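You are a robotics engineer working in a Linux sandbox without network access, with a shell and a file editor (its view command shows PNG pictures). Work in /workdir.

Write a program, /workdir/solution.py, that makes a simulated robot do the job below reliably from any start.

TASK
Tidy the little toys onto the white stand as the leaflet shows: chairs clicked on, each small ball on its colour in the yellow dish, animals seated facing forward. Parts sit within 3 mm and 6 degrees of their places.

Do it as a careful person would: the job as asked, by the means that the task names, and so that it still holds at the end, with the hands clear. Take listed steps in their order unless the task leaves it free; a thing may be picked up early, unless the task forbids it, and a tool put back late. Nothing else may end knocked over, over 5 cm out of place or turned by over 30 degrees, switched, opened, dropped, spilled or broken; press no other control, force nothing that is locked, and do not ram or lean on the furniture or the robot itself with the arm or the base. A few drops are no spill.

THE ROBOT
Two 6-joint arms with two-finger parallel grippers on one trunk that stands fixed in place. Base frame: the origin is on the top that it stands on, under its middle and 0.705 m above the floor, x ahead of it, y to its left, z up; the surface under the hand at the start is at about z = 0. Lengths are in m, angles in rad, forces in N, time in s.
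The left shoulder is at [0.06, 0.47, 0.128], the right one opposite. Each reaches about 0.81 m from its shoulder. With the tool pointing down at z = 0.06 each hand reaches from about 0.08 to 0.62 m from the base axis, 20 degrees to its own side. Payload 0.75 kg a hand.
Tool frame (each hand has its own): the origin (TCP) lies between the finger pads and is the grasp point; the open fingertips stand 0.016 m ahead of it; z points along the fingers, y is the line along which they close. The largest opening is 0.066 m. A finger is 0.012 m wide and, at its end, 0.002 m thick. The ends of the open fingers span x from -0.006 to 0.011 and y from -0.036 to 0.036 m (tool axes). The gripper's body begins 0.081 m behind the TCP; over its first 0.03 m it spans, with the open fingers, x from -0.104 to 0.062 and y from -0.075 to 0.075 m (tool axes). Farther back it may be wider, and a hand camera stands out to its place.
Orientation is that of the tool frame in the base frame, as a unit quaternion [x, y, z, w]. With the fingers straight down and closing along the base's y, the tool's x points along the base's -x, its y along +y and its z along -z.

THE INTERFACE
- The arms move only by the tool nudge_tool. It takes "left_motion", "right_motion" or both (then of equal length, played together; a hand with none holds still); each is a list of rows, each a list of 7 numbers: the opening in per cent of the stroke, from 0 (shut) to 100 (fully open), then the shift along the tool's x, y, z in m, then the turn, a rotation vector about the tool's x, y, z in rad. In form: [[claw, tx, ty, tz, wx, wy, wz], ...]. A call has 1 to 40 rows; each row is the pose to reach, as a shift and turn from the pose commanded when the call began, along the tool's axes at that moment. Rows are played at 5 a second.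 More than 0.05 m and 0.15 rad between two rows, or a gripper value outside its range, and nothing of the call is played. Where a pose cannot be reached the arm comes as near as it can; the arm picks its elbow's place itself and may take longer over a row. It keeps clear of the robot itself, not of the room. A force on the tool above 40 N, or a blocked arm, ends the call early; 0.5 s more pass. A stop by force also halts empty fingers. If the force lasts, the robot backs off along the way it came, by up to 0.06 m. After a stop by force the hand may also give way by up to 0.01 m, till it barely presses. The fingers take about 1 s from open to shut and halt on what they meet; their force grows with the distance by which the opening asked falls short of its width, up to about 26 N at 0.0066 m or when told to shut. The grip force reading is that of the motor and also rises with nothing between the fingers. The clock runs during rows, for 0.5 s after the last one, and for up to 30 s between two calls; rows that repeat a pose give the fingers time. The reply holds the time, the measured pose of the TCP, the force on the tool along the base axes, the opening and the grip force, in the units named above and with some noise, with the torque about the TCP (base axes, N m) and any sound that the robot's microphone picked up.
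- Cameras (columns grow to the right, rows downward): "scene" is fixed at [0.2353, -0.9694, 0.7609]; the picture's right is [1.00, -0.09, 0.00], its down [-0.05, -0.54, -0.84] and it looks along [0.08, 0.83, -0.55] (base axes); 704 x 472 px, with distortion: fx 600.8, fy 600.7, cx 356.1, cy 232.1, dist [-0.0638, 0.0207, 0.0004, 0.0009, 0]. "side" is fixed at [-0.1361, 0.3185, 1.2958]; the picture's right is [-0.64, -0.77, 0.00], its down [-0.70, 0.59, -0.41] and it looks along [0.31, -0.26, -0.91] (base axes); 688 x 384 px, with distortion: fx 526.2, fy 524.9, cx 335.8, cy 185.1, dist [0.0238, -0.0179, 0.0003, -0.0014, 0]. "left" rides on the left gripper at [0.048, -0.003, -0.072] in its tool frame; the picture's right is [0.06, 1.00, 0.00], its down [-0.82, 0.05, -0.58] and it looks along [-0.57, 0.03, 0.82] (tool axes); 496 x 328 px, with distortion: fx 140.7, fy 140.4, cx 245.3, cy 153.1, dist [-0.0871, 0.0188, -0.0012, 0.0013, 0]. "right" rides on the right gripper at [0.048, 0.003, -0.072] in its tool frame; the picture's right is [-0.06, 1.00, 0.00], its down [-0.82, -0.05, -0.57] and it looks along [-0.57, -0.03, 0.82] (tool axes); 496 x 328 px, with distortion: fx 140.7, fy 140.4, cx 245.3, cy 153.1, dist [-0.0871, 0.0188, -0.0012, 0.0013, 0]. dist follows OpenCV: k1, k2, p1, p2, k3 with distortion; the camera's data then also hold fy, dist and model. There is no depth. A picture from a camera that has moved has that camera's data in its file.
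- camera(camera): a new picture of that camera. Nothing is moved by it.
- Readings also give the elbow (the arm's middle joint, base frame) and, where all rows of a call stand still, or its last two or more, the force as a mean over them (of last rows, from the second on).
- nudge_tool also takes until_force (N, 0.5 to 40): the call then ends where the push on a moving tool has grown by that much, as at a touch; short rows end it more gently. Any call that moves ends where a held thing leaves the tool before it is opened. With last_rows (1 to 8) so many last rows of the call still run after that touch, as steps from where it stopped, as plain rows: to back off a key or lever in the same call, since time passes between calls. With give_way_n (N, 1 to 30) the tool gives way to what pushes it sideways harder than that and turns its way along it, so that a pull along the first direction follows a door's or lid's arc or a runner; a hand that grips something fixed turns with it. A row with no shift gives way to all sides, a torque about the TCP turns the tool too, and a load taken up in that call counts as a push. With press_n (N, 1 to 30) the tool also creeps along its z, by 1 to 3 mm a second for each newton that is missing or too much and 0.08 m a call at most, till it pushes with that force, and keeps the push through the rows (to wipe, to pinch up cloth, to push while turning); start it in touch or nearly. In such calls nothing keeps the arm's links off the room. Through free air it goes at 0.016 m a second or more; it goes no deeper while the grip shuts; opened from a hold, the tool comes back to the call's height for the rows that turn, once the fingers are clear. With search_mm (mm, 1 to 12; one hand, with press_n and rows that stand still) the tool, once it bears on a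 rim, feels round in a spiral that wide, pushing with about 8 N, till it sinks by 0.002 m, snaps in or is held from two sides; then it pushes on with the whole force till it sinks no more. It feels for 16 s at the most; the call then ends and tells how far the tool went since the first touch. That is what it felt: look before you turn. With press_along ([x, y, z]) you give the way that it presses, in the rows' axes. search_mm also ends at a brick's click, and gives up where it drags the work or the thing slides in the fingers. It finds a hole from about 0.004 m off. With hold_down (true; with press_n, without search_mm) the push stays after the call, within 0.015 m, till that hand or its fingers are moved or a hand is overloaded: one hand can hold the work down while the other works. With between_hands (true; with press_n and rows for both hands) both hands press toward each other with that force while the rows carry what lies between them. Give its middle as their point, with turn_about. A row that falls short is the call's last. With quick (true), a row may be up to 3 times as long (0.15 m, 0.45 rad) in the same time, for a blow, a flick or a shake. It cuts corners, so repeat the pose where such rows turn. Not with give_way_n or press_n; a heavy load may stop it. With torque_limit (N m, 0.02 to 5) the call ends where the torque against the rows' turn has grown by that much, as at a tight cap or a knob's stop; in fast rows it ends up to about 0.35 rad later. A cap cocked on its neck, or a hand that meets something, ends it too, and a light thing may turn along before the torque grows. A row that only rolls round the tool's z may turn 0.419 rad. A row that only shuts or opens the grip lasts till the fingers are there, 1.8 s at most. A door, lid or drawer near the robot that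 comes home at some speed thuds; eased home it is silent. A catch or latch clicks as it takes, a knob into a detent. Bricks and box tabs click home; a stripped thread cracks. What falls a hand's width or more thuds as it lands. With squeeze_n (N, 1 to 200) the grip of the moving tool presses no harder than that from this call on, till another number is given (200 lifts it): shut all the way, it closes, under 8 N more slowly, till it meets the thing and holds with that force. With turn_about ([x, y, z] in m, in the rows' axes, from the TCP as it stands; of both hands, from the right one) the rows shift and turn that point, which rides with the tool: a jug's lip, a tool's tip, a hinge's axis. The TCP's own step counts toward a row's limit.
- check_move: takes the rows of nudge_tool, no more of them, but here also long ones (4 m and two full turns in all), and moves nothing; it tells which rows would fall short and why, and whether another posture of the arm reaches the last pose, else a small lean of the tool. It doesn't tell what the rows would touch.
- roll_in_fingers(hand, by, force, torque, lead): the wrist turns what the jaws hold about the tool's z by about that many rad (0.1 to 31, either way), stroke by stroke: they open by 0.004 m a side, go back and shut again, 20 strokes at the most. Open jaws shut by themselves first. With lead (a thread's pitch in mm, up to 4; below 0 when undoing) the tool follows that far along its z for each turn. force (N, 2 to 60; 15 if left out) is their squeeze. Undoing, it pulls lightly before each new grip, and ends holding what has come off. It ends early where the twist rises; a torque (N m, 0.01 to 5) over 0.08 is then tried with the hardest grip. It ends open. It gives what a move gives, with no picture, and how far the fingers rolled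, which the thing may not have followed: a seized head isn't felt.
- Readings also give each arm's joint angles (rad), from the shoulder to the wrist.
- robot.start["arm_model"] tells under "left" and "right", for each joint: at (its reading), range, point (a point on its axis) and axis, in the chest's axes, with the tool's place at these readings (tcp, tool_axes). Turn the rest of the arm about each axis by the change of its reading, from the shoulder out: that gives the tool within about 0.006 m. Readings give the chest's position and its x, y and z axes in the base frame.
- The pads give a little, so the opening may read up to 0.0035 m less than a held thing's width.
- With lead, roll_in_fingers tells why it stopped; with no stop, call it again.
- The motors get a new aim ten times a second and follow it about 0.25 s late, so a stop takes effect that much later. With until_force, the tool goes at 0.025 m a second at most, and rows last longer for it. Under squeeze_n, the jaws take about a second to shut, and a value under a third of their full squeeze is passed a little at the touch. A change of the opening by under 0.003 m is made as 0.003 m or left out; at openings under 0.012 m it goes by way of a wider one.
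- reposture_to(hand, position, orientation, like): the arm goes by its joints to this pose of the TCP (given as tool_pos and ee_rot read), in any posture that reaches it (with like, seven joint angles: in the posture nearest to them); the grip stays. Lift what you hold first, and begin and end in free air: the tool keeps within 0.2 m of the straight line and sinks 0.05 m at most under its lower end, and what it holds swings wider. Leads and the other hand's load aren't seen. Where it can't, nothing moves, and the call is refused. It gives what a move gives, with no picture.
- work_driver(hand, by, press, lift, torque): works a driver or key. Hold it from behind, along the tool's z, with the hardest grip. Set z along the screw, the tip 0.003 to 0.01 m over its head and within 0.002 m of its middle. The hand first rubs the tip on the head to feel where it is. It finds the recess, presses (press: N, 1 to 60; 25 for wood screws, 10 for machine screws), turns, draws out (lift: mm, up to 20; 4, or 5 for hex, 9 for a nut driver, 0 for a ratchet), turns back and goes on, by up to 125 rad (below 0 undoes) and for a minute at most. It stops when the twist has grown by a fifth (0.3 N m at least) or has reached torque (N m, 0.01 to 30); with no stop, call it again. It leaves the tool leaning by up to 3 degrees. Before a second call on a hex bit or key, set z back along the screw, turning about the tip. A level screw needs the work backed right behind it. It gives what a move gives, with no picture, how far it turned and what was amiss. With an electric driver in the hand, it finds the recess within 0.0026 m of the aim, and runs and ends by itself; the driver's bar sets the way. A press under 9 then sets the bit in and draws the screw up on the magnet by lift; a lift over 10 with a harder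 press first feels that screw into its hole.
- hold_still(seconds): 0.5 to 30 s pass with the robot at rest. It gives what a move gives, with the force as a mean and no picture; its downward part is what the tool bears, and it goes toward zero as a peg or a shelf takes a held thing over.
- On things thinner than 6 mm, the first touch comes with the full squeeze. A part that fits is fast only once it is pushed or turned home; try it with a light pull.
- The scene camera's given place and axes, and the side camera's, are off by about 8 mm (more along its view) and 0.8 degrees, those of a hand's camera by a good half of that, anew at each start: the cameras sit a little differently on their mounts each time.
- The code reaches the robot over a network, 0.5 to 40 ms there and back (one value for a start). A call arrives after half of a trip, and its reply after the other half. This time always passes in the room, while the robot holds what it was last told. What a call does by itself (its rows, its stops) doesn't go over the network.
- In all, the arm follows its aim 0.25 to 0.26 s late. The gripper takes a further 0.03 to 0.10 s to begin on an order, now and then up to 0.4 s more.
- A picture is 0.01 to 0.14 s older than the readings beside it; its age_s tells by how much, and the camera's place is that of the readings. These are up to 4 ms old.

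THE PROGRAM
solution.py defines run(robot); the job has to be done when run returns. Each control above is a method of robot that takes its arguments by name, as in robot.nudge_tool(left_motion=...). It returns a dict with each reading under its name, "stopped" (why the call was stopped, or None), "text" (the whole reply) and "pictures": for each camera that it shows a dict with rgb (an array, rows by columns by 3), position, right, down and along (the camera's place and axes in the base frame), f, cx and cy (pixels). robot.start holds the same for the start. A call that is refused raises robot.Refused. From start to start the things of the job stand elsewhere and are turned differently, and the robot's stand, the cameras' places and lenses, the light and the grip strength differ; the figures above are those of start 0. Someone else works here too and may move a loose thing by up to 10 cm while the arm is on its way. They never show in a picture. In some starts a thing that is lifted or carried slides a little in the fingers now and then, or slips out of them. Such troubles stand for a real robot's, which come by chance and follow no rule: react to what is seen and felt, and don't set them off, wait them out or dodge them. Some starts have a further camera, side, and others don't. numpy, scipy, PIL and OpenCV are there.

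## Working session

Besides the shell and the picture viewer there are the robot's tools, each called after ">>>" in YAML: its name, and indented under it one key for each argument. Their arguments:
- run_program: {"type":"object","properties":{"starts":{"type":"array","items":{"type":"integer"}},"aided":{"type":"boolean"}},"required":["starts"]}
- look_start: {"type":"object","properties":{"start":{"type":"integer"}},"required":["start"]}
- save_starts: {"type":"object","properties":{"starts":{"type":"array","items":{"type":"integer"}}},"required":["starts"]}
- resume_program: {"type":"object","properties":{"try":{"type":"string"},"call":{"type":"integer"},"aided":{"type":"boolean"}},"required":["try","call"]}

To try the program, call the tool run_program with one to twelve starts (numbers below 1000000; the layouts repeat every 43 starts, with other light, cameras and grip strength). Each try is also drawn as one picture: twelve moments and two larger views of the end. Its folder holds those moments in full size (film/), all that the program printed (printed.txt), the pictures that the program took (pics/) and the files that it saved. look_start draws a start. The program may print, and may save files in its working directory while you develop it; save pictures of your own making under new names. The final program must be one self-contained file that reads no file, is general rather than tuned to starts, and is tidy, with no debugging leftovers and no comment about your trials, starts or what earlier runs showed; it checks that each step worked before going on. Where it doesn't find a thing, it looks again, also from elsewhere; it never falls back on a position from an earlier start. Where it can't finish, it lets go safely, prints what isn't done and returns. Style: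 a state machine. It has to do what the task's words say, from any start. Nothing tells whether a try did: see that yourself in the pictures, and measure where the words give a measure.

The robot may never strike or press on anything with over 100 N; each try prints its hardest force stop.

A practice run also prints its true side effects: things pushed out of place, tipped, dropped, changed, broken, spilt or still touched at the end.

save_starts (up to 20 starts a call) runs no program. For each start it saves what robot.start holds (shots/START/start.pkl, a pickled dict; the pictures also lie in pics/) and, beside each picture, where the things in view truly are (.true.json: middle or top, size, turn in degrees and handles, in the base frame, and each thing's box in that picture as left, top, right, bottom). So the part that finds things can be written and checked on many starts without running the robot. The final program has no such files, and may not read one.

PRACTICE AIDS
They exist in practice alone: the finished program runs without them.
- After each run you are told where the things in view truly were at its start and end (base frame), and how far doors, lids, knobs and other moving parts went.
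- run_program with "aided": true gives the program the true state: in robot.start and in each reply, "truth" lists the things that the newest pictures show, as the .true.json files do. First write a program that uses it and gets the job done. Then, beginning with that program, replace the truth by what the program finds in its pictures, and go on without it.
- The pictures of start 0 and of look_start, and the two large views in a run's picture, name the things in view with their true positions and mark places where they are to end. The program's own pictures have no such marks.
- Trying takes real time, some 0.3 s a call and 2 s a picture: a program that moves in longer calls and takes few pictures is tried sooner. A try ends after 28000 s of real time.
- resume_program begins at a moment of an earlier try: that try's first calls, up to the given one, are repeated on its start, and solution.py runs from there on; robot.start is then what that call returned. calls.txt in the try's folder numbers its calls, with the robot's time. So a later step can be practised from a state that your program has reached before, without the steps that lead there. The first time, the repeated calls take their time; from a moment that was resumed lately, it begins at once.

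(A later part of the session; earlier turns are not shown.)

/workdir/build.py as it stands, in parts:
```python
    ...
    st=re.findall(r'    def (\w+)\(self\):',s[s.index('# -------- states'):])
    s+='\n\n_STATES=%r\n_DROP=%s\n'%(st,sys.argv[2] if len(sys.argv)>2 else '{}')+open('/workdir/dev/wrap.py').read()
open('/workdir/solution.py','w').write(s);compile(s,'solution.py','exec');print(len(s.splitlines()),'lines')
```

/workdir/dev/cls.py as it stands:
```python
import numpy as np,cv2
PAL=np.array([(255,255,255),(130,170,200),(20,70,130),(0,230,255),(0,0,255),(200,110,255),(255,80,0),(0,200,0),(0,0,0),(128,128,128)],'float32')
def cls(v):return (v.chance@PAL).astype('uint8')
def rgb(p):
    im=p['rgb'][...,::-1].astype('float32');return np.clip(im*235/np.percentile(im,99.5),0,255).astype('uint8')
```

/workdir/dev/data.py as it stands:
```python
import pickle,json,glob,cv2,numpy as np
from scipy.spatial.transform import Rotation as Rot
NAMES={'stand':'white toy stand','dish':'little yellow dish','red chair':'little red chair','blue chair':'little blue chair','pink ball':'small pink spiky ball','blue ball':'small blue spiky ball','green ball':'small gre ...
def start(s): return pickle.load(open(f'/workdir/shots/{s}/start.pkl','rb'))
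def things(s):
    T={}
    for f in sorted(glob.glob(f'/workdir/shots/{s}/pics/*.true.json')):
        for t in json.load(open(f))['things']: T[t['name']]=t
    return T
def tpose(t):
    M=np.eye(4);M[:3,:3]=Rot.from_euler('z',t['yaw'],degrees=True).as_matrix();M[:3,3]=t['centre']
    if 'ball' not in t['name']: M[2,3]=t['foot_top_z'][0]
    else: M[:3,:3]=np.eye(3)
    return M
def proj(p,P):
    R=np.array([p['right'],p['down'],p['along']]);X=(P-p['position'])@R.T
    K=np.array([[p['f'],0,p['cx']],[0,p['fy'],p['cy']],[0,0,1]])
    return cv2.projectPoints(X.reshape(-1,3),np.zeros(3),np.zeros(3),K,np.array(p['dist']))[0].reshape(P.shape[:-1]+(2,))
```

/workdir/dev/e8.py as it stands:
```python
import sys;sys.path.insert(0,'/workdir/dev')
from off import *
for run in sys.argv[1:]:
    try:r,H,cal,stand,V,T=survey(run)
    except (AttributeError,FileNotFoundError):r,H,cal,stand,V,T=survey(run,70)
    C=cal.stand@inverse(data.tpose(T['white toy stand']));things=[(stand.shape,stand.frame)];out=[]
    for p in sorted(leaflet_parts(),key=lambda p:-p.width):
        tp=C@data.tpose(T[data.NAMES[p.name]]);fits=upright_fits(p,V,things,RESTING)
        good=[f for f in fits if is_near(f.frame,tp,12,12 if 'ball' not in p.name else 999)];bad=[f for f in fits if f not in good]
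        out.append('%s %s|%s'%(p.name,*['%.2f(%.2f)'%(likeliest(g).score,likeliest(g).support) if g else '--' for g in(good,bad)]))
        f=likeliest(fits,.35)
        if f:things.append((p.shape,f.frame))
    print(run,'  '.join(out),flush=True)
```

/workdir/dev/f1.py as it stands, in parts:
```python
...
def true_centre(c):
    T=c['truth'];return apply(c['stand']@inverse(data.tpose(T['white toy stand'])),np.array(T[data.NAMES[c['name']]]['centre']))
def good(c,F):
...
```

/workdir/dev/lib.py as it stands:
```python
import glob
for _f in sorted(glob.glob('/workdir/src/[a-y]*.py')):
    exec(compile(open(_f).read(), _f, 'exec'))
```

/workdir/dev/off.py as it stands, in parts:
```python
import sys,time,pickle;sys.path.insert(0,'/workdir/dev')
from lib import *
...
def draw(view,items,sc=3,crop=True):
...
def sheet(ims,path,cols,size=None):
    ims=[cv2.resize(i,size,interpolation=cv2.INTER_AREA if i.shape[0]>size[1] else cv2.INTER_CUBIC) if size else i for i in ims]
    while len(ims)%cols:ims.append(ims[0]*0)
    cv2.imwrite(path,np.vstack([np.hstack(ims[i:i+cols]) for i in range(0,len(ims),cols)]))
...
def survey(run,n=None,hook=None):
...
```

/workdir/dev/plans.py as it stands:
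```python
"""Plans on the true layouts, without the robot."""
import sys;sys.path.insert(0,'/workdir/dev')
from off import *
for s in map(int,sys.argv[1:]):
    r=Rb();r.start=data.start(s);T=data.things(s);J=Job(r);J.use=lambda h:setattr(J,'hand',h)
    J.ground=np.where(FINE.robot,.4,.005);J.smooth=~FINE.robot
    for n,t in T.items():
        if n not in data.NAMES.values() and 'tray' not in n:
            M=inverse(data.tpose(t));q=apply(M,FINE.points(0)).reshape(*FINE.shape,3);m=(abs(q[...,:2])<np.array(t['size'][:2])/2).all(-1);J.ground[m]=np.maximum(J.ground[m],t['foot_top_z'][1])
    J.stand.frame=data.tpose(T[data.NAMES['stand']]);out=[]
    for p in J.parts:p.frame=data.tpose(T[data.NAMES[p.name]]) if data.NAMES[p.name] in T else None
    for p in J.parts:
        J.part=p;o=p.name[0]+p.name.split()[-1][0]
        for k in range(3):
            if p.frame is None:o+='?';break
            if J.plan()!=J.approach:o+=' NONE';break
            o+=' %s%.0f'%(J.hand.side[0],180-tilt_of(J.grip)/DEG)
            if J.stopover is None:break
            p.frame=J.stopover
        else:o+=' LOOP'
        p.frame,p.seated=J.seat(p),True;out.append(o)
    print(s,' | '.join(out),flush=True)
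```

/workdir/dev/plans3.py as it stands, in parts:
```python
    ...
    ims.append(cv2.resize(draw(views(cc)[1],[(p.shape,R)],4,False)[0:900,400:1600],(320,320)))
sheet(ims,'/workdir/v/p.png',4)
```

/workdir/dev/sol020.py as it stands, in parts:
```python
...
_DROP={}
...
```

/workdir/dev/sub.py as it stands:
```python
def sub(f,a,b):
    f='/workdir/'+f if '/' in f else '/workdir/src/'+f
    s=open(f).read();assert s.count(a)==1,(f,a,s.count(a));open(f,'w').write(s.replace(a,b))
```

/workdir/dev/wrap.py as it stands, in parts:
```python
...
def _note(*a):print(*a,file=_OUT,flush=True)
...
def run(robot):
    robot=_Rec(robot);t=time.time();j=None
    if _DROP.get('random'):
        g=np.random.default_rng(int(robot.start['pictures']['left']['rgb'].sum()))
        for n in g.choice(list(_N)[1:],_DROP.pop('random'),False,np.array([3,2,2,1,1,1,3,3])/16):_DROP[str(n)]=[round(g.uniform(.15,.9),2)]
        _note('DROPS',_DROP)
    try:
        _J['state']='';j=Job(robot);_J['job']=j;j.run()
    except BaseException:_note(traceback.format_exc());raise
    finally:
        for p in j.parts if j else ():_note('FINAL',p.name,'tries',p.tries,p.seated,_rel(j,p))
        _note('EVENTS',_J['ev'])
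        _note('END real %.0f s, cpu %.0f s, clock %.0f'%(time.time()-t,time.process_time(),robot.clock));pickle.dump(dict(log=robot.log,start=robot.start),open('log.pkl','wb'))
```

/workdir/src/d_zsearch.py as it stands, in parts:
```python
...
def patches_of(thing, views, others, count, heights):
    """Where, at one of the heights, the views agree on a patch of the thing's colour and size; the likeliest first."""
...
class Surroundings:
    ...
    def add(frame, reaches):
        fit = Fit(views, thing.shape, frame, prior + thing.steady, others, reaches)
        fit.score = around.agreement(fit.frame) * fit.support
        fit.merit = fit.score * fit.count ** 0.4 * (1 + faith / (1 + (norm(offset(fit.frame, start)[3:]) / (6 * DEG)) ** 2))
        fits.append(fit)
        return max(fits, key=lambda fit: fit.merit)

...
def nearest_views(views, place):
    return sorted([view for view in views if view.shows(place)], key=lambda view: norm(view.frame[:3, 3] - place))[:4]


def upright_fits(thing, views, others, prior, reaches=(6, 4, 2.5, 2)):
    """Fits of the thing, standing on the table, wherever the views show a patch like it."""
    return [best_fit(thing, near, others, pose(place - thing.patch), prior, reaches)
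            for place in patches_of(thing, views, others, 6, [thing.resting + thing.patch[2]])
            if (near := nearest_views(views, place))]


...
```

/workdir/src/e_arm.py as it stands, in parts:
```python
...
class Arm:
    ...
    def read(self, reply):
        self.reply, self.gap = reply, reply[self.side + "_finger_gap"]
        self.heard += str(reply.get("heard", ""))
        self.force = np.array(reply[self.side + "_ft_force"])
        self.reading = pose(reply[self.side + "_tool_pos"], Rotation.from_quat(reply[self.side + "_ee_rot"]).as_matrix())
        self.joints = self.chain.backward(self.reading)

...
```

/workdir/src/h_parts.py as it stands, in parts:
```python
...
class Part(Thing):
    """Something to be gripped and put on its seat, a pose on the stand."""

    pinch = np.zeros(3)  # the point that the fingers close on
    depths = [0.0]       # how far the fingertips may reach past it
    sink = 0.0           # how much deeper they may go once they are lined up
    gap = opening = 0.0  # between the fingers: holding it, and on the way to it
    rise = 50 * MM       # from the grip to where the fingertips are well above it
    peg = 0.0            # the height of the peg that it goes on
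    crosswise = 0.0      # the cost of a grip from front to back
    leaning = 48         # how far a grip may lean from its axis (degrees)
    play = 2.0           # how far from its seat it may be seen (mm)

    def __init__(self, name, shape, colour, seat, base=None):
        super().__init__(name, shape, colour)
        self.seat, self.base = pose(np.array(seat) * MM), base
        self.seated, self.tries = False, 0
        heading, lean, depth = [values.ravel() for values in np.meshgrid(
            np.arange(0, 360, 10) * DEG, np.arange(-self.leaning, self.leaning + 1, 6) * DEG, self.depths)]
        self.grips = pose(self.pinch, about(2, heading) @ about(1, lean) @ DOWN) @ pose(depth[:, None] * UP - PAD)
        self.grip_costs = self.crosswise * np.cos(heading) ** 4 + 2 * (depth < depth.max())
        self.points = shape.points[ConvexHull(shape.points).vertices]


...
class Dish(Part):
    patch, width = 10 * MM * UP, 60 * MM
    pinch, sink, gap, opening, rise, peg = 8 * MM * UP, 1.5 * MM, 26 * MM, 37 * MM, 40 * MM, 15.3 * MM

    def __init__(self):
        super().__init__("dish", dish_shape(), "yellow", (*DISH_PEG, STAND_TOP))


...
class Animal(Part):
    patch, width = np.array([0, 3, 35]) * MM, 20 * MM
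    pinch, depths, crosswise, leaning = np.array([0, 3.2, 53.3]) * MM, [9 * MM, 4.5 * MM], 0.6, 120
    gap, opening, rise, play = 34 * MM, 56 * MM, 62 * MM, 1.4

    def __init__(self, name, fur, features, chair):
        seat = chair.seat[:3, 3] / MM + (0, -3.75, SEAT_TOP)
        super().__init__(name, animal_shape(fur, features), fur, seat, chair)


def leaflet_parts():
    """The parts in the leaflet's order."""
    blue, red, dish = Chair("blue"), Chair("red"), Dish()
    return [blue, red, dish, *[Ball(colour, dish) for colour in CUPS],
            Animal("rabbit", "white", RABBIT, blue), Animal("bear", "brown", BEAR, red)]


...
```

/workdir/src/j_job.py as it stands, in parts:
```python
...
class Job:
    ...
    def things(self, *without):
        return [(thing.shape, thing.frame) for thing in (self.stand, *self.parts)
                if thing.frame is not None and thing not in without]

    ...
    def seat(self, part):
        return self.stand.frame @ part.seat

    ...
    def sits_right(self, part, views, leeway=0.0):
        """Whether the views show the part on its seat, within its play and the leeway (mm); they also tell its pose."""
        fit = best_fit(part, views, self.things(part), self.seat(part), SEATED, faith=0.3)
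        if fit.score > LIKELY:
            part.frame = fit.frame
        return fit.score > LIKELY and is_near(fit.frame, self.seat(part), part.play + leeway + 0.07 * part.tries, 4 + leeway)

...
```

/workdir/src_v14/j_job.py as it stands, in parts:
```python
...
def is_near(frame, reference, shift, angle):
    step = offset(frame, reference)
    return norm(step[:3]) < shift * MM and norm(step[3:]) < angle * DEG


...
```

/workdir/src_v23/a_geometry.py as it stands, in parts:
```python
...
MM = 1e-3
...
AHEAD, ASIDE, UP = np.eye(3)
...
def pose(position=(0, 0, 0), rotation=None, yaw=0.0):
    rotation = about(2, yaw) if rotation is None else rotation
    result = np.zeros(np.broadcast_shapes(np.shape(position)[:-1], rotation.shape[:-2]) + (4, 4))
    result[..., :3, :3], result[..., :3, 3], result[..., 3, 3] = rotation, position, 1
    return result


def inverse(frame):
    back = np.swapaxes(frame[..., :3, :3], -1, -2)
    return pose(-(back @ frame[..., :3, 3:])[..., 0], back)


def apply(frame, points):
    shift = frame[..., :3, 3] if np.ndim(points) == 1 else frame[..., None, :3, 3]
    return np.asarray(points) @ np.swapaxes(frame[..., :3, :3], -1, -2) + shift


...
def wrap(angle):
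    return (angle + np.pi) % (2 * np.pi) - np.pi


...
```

```bash
cd /workdir && export OMP_NUM_THREADS=1 && (timeout 560 python dev/e8.py 020_start5 020_start9 020_start10 020_start12 020_start25 020_start37 023_start18 023_start19 023_start21 023_start22 > /tmp/e8a.txt 2>&1 &) ; timeout 570 python dev/plans.py $(seq 0 42) 2>&1 | cut -c1-150; sleep 120; cat /tmp/e8a.txt
```

```text
0 bc l6 | rc l0 | dd l0 | bb r0 | pb r0 | gb r0 | rr r12 | bb r30
1 bc l0 | rc l0 | dd l0 | bb l0 | pb l30 | gb l30 | rr r30 | bb r18
2 bc l0 | rc l0 | dd l0 | bb r0 | pb l0 | gb l30 | rr r12 | bb r36
3 bc l0 | rc l0 | dd l0 | bb r0 | pb l30 | gb l18 | rr l24 | bb l0
4 bc l0 | rc l0 | dd l0 | bb r0 | pb r0 | gb r0 | rr l6 | bb r30
5 bc l0 | rc l0 | dd l0 | bb l12 | pb l12 | gb r0 | rr r30 | bb r12
6 bc l6 | rc l12 | dd l0 | bb l42 | pb r0 | gb r0 | rr l12 | bb r12
7 bc l6 | rc l0 | dd l0 | bb r0 | pb l18 | gb r0 | rr r42 | bb r30
8 bc l0 | rc l0 | dd l0 | bb r0 | pb l30 | gb l36 | rr l0 | bb r12
9 bc l0 | rc l0 | dd l0 | bb r0 | pb r0 | gb r0 | rr l12 | bb r24
10 bc l6 | rc l0 | dd l0 | bb r0 | pb r0 | gb r0 | rr r24 | bb l30
11 bc l12 | rc l0 | dd l0 | bb r0 | pb r0 | gb l30 | rr l18 | bb r42
12 bc l6 | rc l0 | dd l0 | bb r0 | pb l0 | gb l24 | rr r24 | bb r42
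13 bc l0 | rc l0 | dd l0 | bb r0 | pb r0 | gb r0 | rr l6 | bb r30
14 bc l0 | rc l0 | dd l0 | bb r0 | pb r0 | gb r0 | rr l24 | bb r30
15 bc l0 | rc l0 | dd l0 | bb l18 | pb l6 | gb l12 | rr l30 | bb l36
16 bc l0 | rc l0 | dd l0 | bb r0 | pb r0 | gb l30 | rr l30 | bb r12
17 bc l0 | rc l0 | dd l0 | bb r0 | pb r0 | gb r0 | rr l24 | bb l42
18 bc l12 | rc l0 | dd l0 | bb l0 | pb r0 | gb r0 | rr r24 | bb r0 l0
19 bc l0 | rc l0 | dd l0 | bb l0 | pb r0 | gb r0 | rr l30 | bb r24
20 bc l6 | rc l0 | dd l0 | bb r0 | pb r0 | gb r0 | rr r24 | bb r36
21 bc l0 | rc l0 | dd l0 | bb r0 | pb r0 | gb r0 | rr r24 | bb r12
22 bc l12 | rc l0 | dd l0 | bb r0 | pb r0 | gb r0 | rr l18 | bb r30
23 bc l0 | rc l0 | dd l0 | bb r0 | pb l0 | gb l30 | rr r24 | bb r12 l0
24 bc l0 | rc l0 | dd l0 | bb r0 | pb r0 | gb l30 | rr l12 | bb r36
25 bc l0 | rc l0 | dd l0 | bb r0 | pb l6 | gb r0 | rr r0 l0 | bb r24
26 bc l0 | rc l0 | dd l0 | bb r0 | pb r0 | gb r0 | rr l18 | bb r30
27 bc l0 | rc l0 | dd l0 | bb l0 | pb r0 | gb r0 | rr l18 | bb r36
28 bc l0 | rc l0 | dd l0 | bb r0 | pb r0 | gb r0 | rr l0 | bb r24
29 bc l0 | rc l0 | dd l0 | bb l6 | pb l0 | gb l30 | rr r30 | bb r24
30 bc l6 | rc l0 | dd l0 | bb r0 | pb r0 | gb r0 | rr l12 l12 | bb r30
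31 bc l0 | rc l6 | dd l0 | bb l30 | pb l0 | gb r0 | rr r0 | bb r6
32 bc l0 | rc l0 | dd l0 | bb r0 | pb r0 | gb r0 | rr r24 | bb r6
33 bc l0 | rc l0 | dd l0 | bb l0 | pb l0 | gb r0 | rr l18 | bb l30
34 bc l0 | rc l0 | dd l0 | bb r0 | pb l0 | gb r0 | rr r24 | bb r6
35 bc l0 | rc l0 | dd l0 | bb r0 | pb r0 | gb r0 | rr r18 | bb l24
36 bc l0 | rc l6 | dd l0 | bb l18 | pb r0 | gb r0 | rr l6 | bb r0
37 bc l6 | rc l0 | dd l0 | bb r0 | pb r0 | gb l30 | rr r24 | bb r42
38 bc l0 | rc l0 | dd l0 | bb r0 | pb r0 | gb r0 | rr r30 | bb l18
39 bc l6 | rc l0 | dd l0 | bb r0 | pb l18 | gb r0 | rr l12 | bb r36
40 bc l6 | rc l0 | dd l0 | bb r0 | pb r18 | gb r0 | rr r18 | bb r36
41 bc l0 | rc l0 | dd l0 | bb r0 | pb l48 | gb r0 | rr r18 | bb r6
42 bc l12 | rc l6 | dd l0 | bb l0 | pb l24 | gb r0 | rr r18 | bb r36
020_start5 dish 0.62(0.80)|0.12(0.28)  blue chair 0.77(0.85)|0.28(0.48)  red chair 0.76(0.82)|0.21(0.46)  blue ball 0.78(0.86)|0.29(0.45)  pink ball 0.71(0.80)|0.09(0.95)  green ball 0.72(0.82)|0.24(0.33)  rabbit --|0.24(0.37)  bear 0.60(0.76)|0.17(0.41)
020_start9 dish 0.70(0.86)|0.11(0.27)  blue chair 0.83(0.91)|0.42(0.56)  red chair 0.82(0.89)|0.21(0.46)  blue ball 0.87(0.93)|0.32(0.40)  pink ball 0.43(0.70)|0.17(0.96)  green ball 0.76(0.85)|0.29(0.43)  rabbit 0.69(0.81)|0.23(0.35)  bear 0.60(0.76)|0.15(0.39)
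020_start10 dish 0.71(0.86)|0.10(0.22)  blue chair 0.86(0.93)|0.32(0.48)  red chair 0.82(0.89)|0.15(0.36)  blue ball 0.53(0.70)|0.23(0.33)  pink ball 0.62(0.74)|0.13(0.92)  green ball 0.72(0.79)|0.20(0.42)  rabbit 0.60(0.74)|0.21(0.32)  bear 0.63(0.78)|0.15(0.38)
020_start12 dish 0.73(0.87)|0.08(0.21)  blue chair 0.82(0.90)|0.32(0.52)  red chair 0.83(0.89)|0.16(0.38)  blue ball 0.80(0.88)|0.28(0.41)  pink ball 0.86(0.95)|0.16(0.93)  green ball 0.61(0.69)|0.30(0.38)  rabbit 0.62(0.77)|0.23(0.37)  bear 0.57(0.77)|0.13(0.36)
020_start25 dish 0.66(0.81)|0.13(0.33)  blue chair 0.86(0.92)|0.33(0.52)  red chair 0.73(0.80)|0.18(0.38)  blue ball 0.70(0.77)|0.39(0.51)  pink ball 0.74(0.88)|0.26(0.92)  green ball 0.81(0.90)|0.27(0.35)  rabbit 0.70(0.80)|0.23(0.34)  bear 0.65(0.79)|0.14(0.36)
020_start37 dish 0.73(0.88)|0.12(0.30)  blue chair 0.82(0.87)|0.37(0.50)  red chair 0.74(0.82)|0.23(0.42)  blue ball 0.83(0.90)|0.35(0.43)  pink ball 0.66(0.74)|0.18(0.48)  green ball 0.72(0.81)|0.31(0.46)  rabbit 0.51(0.68)|0.22(0.37)  bear 0.56(0.75)|0.15(0.41)
023_start18 dish 0.68(0.81)|0.11(0.26)  blue chair 0.77(0.85)|0.37(0.51)  red chair 0.82(0.90)|0.17(0.41)  blue ball 0.82(0.90)|0.26(0.32)  pink ball 0.70(0.88)|0.07(0.45)  green ball 0.69(0.77)|0.23(0.30)  rabbit 0.55(0.69)|0.24(0.38)  bear 0.55(0.69)|0.13(0.32)
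```

```bash
cd /workdir && grep -H missing runs/02[0-4]*/notes.txt | grep -v '\[\]'; cat /tmp/e8a.txt | tail -3; python - <<'EOF'
import sys;sys.path.insert(0,'/workdir/dev')
from off import *
r,H,cal,stand,V,T=survey('020_start5')
C=cal.stand@inverse(data.tpose(T['white toy stand']));things=[(stand.shape,stand.frame)]
for p in sorted(leaflet_parts(),key=lambda p:-p.width):
    tp=C@data.tpose(T[data.NAMES[p.name]])
    if p.name=='rabbit':
        print(tp[:3,3],patches_of(p,V,things,16,[p.resting+p.patch[2]]))
        sheet([draw(v,[(p.shape,tp)],3,False)[:, :] for v in nearest_views(V,apply(tp,p.patch))],'/workdir/v/p.png',2,(744,492))
        break
    things.append((p.shape,tp))
EOF
```

```text
runs/020_start5/notes.txt:   missing ['rabbit']
runs/024_start42/notes.txt:   missing ['rabbit']
020_start37 dish 0.73(0.88)|0.12(0.30)  blue chair 0.82(0.87)|0.37(0.50)  red chair 0.74(0.82)|0.23(0.42)  blue ball 0.83(0.90)|0.35(0.43)  pink ball 0.66(0.74)|0.18(0.48)  green ball 0.72(0.81)|0.31(0.46)  rabbit 0.51(0.68)|0.22(0.37)  bear 0.56(0.75)|0.15(0.41)
023_start18 dish 0.68(0.81)|0.11(0.26)  blue chair 0.77(0.85)|0.37(0.51)  red chair 0.82(0.90)|0.17(0.41)  blue ball 0.82(0.90)|0.26(0.32)  pink ball 0.70(0.88)|0.07(0.45)  green ball 0.69(0.77)|0.23(0.30)  rabbit 0.55(0.69)|0.24(0.38)  bear 0.55(0.69)|0.13(0.32)
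023_start19 dish 0.71(0.88)|0.09(0.25)  blue chair 0.86(0.94)|0.38(0.54)  red chair 0.77(0.85)|0.17(0.37)  blue ball 0.87(0.94)|0.29(0.39)  pink ball 0.63(0.72)|0.22(0.96)  green ball 0.81(0.89)|0.22(0.28)  rabbit 0.64(0.77)|0.26(0.41)  bear 0.61(0.80)|0.13(0.31)
[ 0.5 -0.2  0. ] [[ 0.5  0.1  0. ]
 [ 0.5 -0.   0. ]
 [ 0.5 -0.1  0. ]
 [ 0.5  0.   0. ]
 [ 0.5 -0.2  0. ]
 [ 0.5  0.1  0. ]
 [ 0.5 -0.2  0. ]
 [ 0.6 -0.1  0. ]
 [ 0.  -0.   0. ]
 [ 0.7  0.1  0. ]
 [ 0.7 -0.1  0. ]
 [ 0.2 -0.4  0. ]
 [ 0.5  0.5  0. ]
 [ 0.7 -0.3  0. ]
 [ 0.4  0.4  0. ]
 [ 0.7  0.1  0. ]]
```

View /workdir/v/p.png

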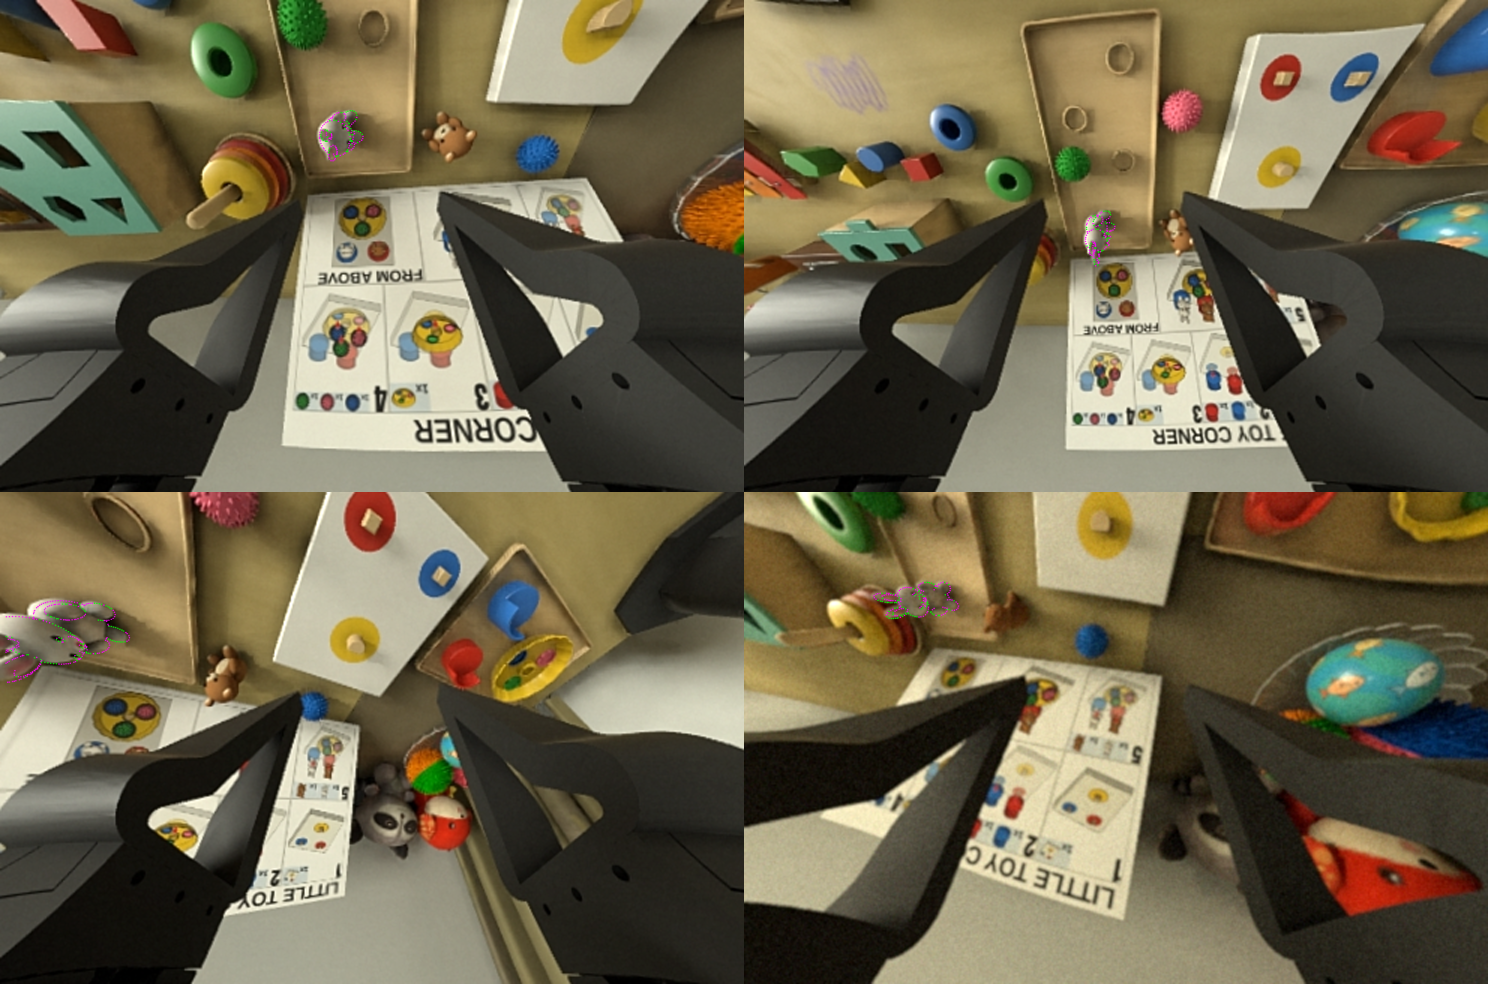

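```bash
cd /workdir && export OMP_NUM_THREADS=1 && python - <<'EOF'
import sys;sys.path.insert(0,'/workdir/dev')
from sub import sub
sub('d_zsearch.py','patches_of(thing, views, others, 6, [','patches_of(thing, views, others, 10, [')
EOF
(python dev/e8.py 020_start5 024_start41 > /tmp/a.txt &); time python dev/e8.py 024_start42 024_start38; sleep 10; cat /tmp/a.txt
```

```text
024_start42 dish 0.68(0.84)|0.13(0.32)  blue chair 0.81(0.88)|0.46(0.61)  red chair 0.78(0.85)|0.21(0.41)  blue ball 0.84(0.92)|0.26(0.34)  pink ball 0.74(0.85)|0.12(0.94)  green ball 0.70(0.79)|0.33(0.43)  rabbit 0.58(0.76)|0.23(0.38)  bear 0.51(0.70)|0.14(0.36)
024_start38 dish 0.67(0.86)|0.13(0.30)  blue chair 0.82(0.89)|0.34(0.51)  red chair 0.75(0.82)|0.19(0.41)  blue ball 0.70(0.79)|0.33(0.52)  pink ball 0.73(0.85)|0.14(0.96)  green ball 0.68(0.78)|0.30(0.39)  rabbit 0.51(0.70)|0.27(0.42)  bear 0.56(0.70)|0.18(0.35)
020_start5 dish 0.62(0.80)|0.12(0.28)  blue chair 0.77(0.85)|0.28(0.48)  red chair 0.76(0.82)|0.21(0.46)  blue ball 0.78(0.86)|0.29(0.45)  pink ball 0.71(0.80)|0.09(0.95)  green ball 0.72(0.82)|0.24(0.33)  rabbit 0.60(0.80)|0.24(0.37)  bear 0.60(0.76)|0.17(0.41)
024_start41 dish 0.70(0.86)|0.15(0.34)  blue chair 0.85(0.92)|0.42(0.55)  red chair 0.82(0.89)|0.20(0.41)  blue ball 0.61(0.67)|0.29(0.47)  pink ball 0.64(0.76)|0.14(0.95)  green ball 0.75(0.83)|0.30(0.38)  rabbit 0.71(0.84)|0.23(0.36)  bear 0.58(0.75)|0.18(0.49)
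real	1m44.564s
user	1m18.102s
sys	0m0.568s
```

```bash
cd /workdir && for f in runs/02[034]*/notes.txt; do echo "$(basename $(dirname $f)) $(grep 'FINAL dish' $f | sed 's/.*TRUE//') | $(grep -A12 'RELEASE dish' $f | grep 'fit dish.*EST' | tail -1 | sed 's/.*EST//;s/TRUE.*//') | $(grep 'FINAL .* ball' $f | sed 's/.*TRUE//' | tr '\n' ' ')"; done; cat dev/rep.py
```

```text
020_start10  [ 0.   0.  -0.4] yaw 0 tilt 0 |  [-0.5  0.2 -0.4  0.1  0.5 -0.1]  |  [-0.  -0.5  0.2]  [0.  0.5 0.2]  [0.  0.  0.2] 
020_start12  [-0.5  0.7 -0.4] yaw 0 tilt 0 |  [ 0.5  0.2  0.2  0.1 -0.1 -0.1]  |  [ 0.1 -0.   0.2]  [-0.3  0.1  0.2]  [0.1 0.  0.2] 
020_start13  [ 0.2  0.7 -0.4] yaw 1 tilt 0 |  [ 0.2 -0.  -0.4 -0.3  0.1  0.5]  |  [-0.   1.2  0.2]  [-0.2  0.1  0.2]  [-0.3  0.1  0.2] 
020_start14  [ 0.4 -0.1 -0.4] yaw 0 tilt 0 |  [ 0.7 -0.2 -0.  -0.1  0.1 -0.1]  |  [ 0.  -0.2  0.2]  [ 0.3 -0.8  0.2]  [-0.2  0.   0.2] 
020_start16  [ 0.2  0.9 -0.4] yaw 0 tilt 0 |  [ 0.3  0.1 -0.4 -0.1 -0.4  0.3]  |  [-0.1  1.1  0.2]  [-0.2  0.5  0.2]  [0.  1.  0.2] 
020_start17  [-0.2  0.9 -0.4] yaw 0 tilt 0 |  [ 0.6  0.1  0.2 -0.2 -0.3 -0.1]  |  [0.2 0.5 0.2]  [0.  0.1 0.2]  [-0.1  0.   0.2] 
020_start25  [-0.4 -1.1 -0.4] yaw 0 tilt 0 |  [-0.  -0.6 -0.1 -0.5 -0.1  0.1]  |  [ 0.1 -0.5  0.2]  [-0.1 -0.9  0.2]  [-0.2 -1.   0.2] 
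020_start37  [ 0.7 -0.2 -0.4] yaw 0 tilt 0 |  [ 0.1  0.1 -0.3  0.2  0.2 -0.2]  |  [ 0.1 -0.   0.2]  [0.7 0.3 0.2]  [0.1 0.  0.2] 
020_start5  [ 1.  -1.  -0.4] yaw 1 tilt 0 |  [ 0.3 -0.7 -0.7 -0.2 -0.6  0.4]  |  [ 1.  -0.8  0.2]  [ 1.  -1.2  0.2]  [ 0.1 -1.   0.2] 
020_start6  [-0.3 -0.3 -0.4] yaw 0 tilt 0 |  [-0.3  0.5 -0.  -0.1 -0.1 -0.1]  |  [0.5 0.4 0.2]  [-0.1  0.4  0.2]  [-0.1  0.   0.2] 
020_start8  [-0.3 -0.1 -0.4] yaw 0 tilt 0 |  [-0.3 -0.5 -0.1 -0.1 -0.6  0.2]  |  [-0.1  0.6  0.2]  [-0.1  0.1  0.2]  [-0.9 -0.1  0.2] 
020_start9  [-0.2  0.7 -0.4] yaw 0 tilt 0 |  [ 0.5  0.5  0.2  0.  -0.2 -0.1]  |  [0.5 0.4 0.2]  [-0.1  0.4  0.2]  [0.  1.  0.2] 
023_start18  [ 0.5  0.7 -0.4] yaw 0 tilt 0 |  [ 0.4  0.2  0.4 -0.1 -0.4  0.1]  |  [0.3 0.1 0.2]  [ 0.9 -0.1  0.2]  [ 0.9 -0.1  0.2] 
023_start19  [-0.3 -0.1 -0.4] yaw 0 tilt 0 |  [ 0.2 -0.4 -0.4 -0.2  0.4 -0.3]  |  [ 0.1 -0.5  0.2]  [0.  0.1 0.2]  [-0.1  0.   0.2] 
023_start20  [ 0.8  0.4 -0.4] yaw 2 tilt 0 |  [ 0.3 -0.2  0.1 -0.1 -0.3  2.1]  |  [0.4 1.5 0.2]  [ 1.  -0.8  0.2]  [-1.3  0.5  0.2] 
023_start21  [-0.3 -0.  -0.4] yaw -1 tilt 0 |  [-0.7 -0.3 -0.1 -0.1  0.4 -0.7]  |  [-0.  -0.7  0.2]  [-0.9  0.6  0.2]  [-0.   0.   0.2] 
023_start22  [-0.3  1.  -0.4] yaw 0 tilt 0 |  [ 1.2  0.4 -0.6 -0.2  0.1  0.2]  |  [0.  0.3 0.2]  [0.1 0.6 0.2]  [0.  1.  0.2] 
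023_start24  [ 0.5  0.5 -0.4] yaw 0 tilt 0 |  [ 0.7  0.1 -0.  -0.1 -0.6 -0.2]  |  [0.2 0.2 0.2]  [0.3 0.1 0.2]  [0.2 0.  0.2] 
023_start26  [-0.3 -0.  -0.4] yaw -1 tilt 0 |  [ 0.3  0.2 -0.5  0.2 -0.  -0.8]  |  [-0.  -0.7  0.2]  [0.1 0.6 0.2]  [ 1.  -0.   0.2] 
023_start28  [ 0.3 -0.1 -0.4] yaw 0 tilt 0 |  [ 0.1 -0.4 -0.4 -0.4  0.1 -0. ]  |  [-0.   0.1  0.2]  [-0.2  0.5  0.2]  [0.1 0.  0.2] 
023_start29  [ 0.  -0.  -0.4] yaw 0 tilt 0 |  [-0.4 -0.7 -0.1 -0.4 -0.6  0.1]  |  [-0.  -0.5  0.2]  [ 0.  -0.5  0.2]  [0.  0.  0.2] 
023_start31  [-0.7 -0.5 -0.4] yaw 0 tilt 0 |  [-0.2 -0.2 -0.4 -0.1  0.1 -0.2]  |  [-0.3  0.1  0.2]  [-0.2  0.2  0.2]  [-0.2  0.   0.2] 
023_start32  [-1.  -0.3 -0.4] yaw 0 tilt 0 |  [-0.5 -0.6 -0.1 -0.3  0.2  0.4]  |  [-0.9 -0.6  0.2]  [-1.2 -0.3  0.2]  [-0.9 -0.1  0.2] 
023_start6  [ 0.8  0.5 -0.4] yaw -1 tilt 0 |  [-0.1  0.4 -0.5 -0.5  0.6 -0.6]  |  [ 0.3 -0.6  0.2]  [-0.1  0.4  0.2]  [ 0.9 -0.1  0.2] 
024_start0  [-0.4 -0.6 -0.4] yaw 0 tilt 0 |  [-0.1 -0.2  0.4 -0.1 -0.4  0.4]  |  [-0.4 -0.6  0.2]  [-0.4 -0.4  0.2]  [-1.2  0.2  0.2] 
024_start33  [ 1.  -0.  -0.4] yaw 1 tilt 0 |  [ 0.4 -0.5 -0.7 -0.4  0.   0.4]  |  [1.  0.1 0.2]  [ 1.  -0.2  0.2]  [0.1 0.  0.2] 
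024_start34  [-0.3 -0.1 -0.4] yaw -1 tilt 0 |  [-0.5 -0.4 -0.2  0.3  0.1 -0.2]  |  [-1.  -0.5  0.2]  [-0.1  0.1  0.2]  [0.1 0.  0.2] 
024_start35  [-0.5 -1.3 -0.4] yaw -2 tilt 0 |  [ 0.6 -0.6 -0.4 -0.2  0.1 -2.3]  |  [-0.9 -2.4  0.2]  [-1.1  0.6  0.2]  [ 0.7 -1.1  0.2] 
024_start36  [-1.   0.1 -0.4] yaw -1 tilt 0 |  [-0.2  0.3 -0.4 -0.1 -0.7 -0.2]  |  [-1.2  0.1  0.2]  [-1.   0.4  0.2]  [-0.7 -0.2  0.2] 
024_start38  [ 0.7 -0.2 -0.4] yaw 1 tilt 0 |  [-0.1 -0.8 -0.7  0.   0.2  0.6]  |  [1.1 0.1 0.2]  [ 0.8 -0.7  0.2]  [0.1 0.  0.2] 
024_start40  [ 0.5  0.7 -0.4] yaw 0 tilt 0 |  [ 0.4  0.2  0.1  0.  -0.3  0.1]  |  [0.3 0.1 0.2]  [ 0.9 -0.1  0.2]  [-0.1  0.   0.2] 
024_start41  [-1.3  0.4 -0.4] yaw 0 tilt 0 |  [-0.5 -0.2  0.   0.   0.5 -0.1]  |  [-0.7  0.2  0.2]  [-1.1  0.2  0.2]  [-1.3  0.4  0.2] 
024_start42  [ 0.3 -0.5 -0.4] yaw 0 tilt 0 |  [ 0.2  0.1 -0.4  0.1  0.1 -0.3]  |  [0.9 0.1 0.2]  [ 0.1 -0.3  0.2]  [0.4 0.1 0.2] 
024_start54  [ 0.3 -0.1 -0.4] yaw 0 tilt 0 |  [ 0.1  0.2 -0.5  0.1  0.1 -0.1]  |  [-0.   0.1  0.2]  [-0.1 -0.5  0.2]  [0.1 0.  0.2] 
import sys,glob,re
for d in sorted(glob.glob('/workdir/runs/%s_*'%sys.argv[1]),key=lambda d:int(d.split('start')[-1])):
    t=open(d+'/notes.txt').read();L=t.split('\n');out=[]
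    for l in L:
        m=re.match(r'FINAL (.*) tries (\d+) (\w+) (?:TRUE \[(.*)\](?: yaw (\S+) tilt (\S+))?)?',l)
        if m:
            v=[float(x) for x in (m[4] or '99 99 99').split()];e=sum(x*x for x in v)**.5
            out.append('%s%s %.1f%s%s'%(''.join(w[0] for w in m[1].split()) if ' ' in m[1] else m[1][:4],'' if m[2]=='1' else 'x'+m[2],e,'/%s'%m[5] if m[5] and abs(float(m[5]))>1 else '',('' if m[3]=='True' else ' NOT')+(' tilt'+m[6] if m[6] and float(m[6])>1 else '')))
    print(d.split('/')[-1],' | '.join(out),[l[7:] for l in L if l.startswith('EVENTS')][0],[l[4:] for l in L if l.startswith('END')][0],'stops',t.count('STOPPED stopped'),'reach',t.count('REACH'),'TRACEBACK'*('Traceback' in t))
```

```bash
cd /workdir && python - <<'EOF'
import sys;sys.path.insert(0,'/workdir/dev')
from sub import sub
sub('h_parts.py','''    play = 2.0           # how far from its seat it may be seen (mm)
''','''    play = (2.0, 4.0)    # how far from its seat it may be seen (mm and degrees)
''')
sub('h_parts.py','''    gap, opening, rise, play = 34 * MM, 56 * MM, 62 * MM, 1.4
''','''    gap, opening, rise, play = 34 * MM, 56 * MM, 62 * MM, (1.4, 4.0)
''')
sub('h_parts.py','''    patch, width = 10 * MM * UP, 60 * MM
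''','''    patch, width, play = 10 * MM * UP, 60 * MM, (2.0, 2.7)
''')
sub('j_job.py','''        """Whether the views show the part on its seat, within its play and the leeway (mm); they also tell its pose."""''',
'''        """Whether the views show the part on its seat, within its play and the leeway; they also tell its pose."""''')
sub('j_job.py','''is_near(fit.frame, self.seat(part), part.play + leeway + 0.07 * part.tries, 4 + leeway)''','''is_near(fit.frame, self.seat(part), *np.add(part.play, leeway + 0.07 * part.tries))''')
# drops just after the lift, as the real slips came
s=open('/workdir/dev/wrap.py').read()
sub('dev/wrap.py','''    if _DROP.get('random'):''','''    if _DROP.get('animals'):
        g=np.random.default_rng(int(robot.start['pictures']['left']['rgb'].sum()));_DROP.pop('animals')
        for n in('bear','rabbit'):_DROP[n]=[round(g.uniform(.05,.3),2)]
        _note('DROPS',_DROP)
    if _DROP.get('random'):''')
EOF
python build.py dev "{'animals':1}"
```

```text
1796 lines
```

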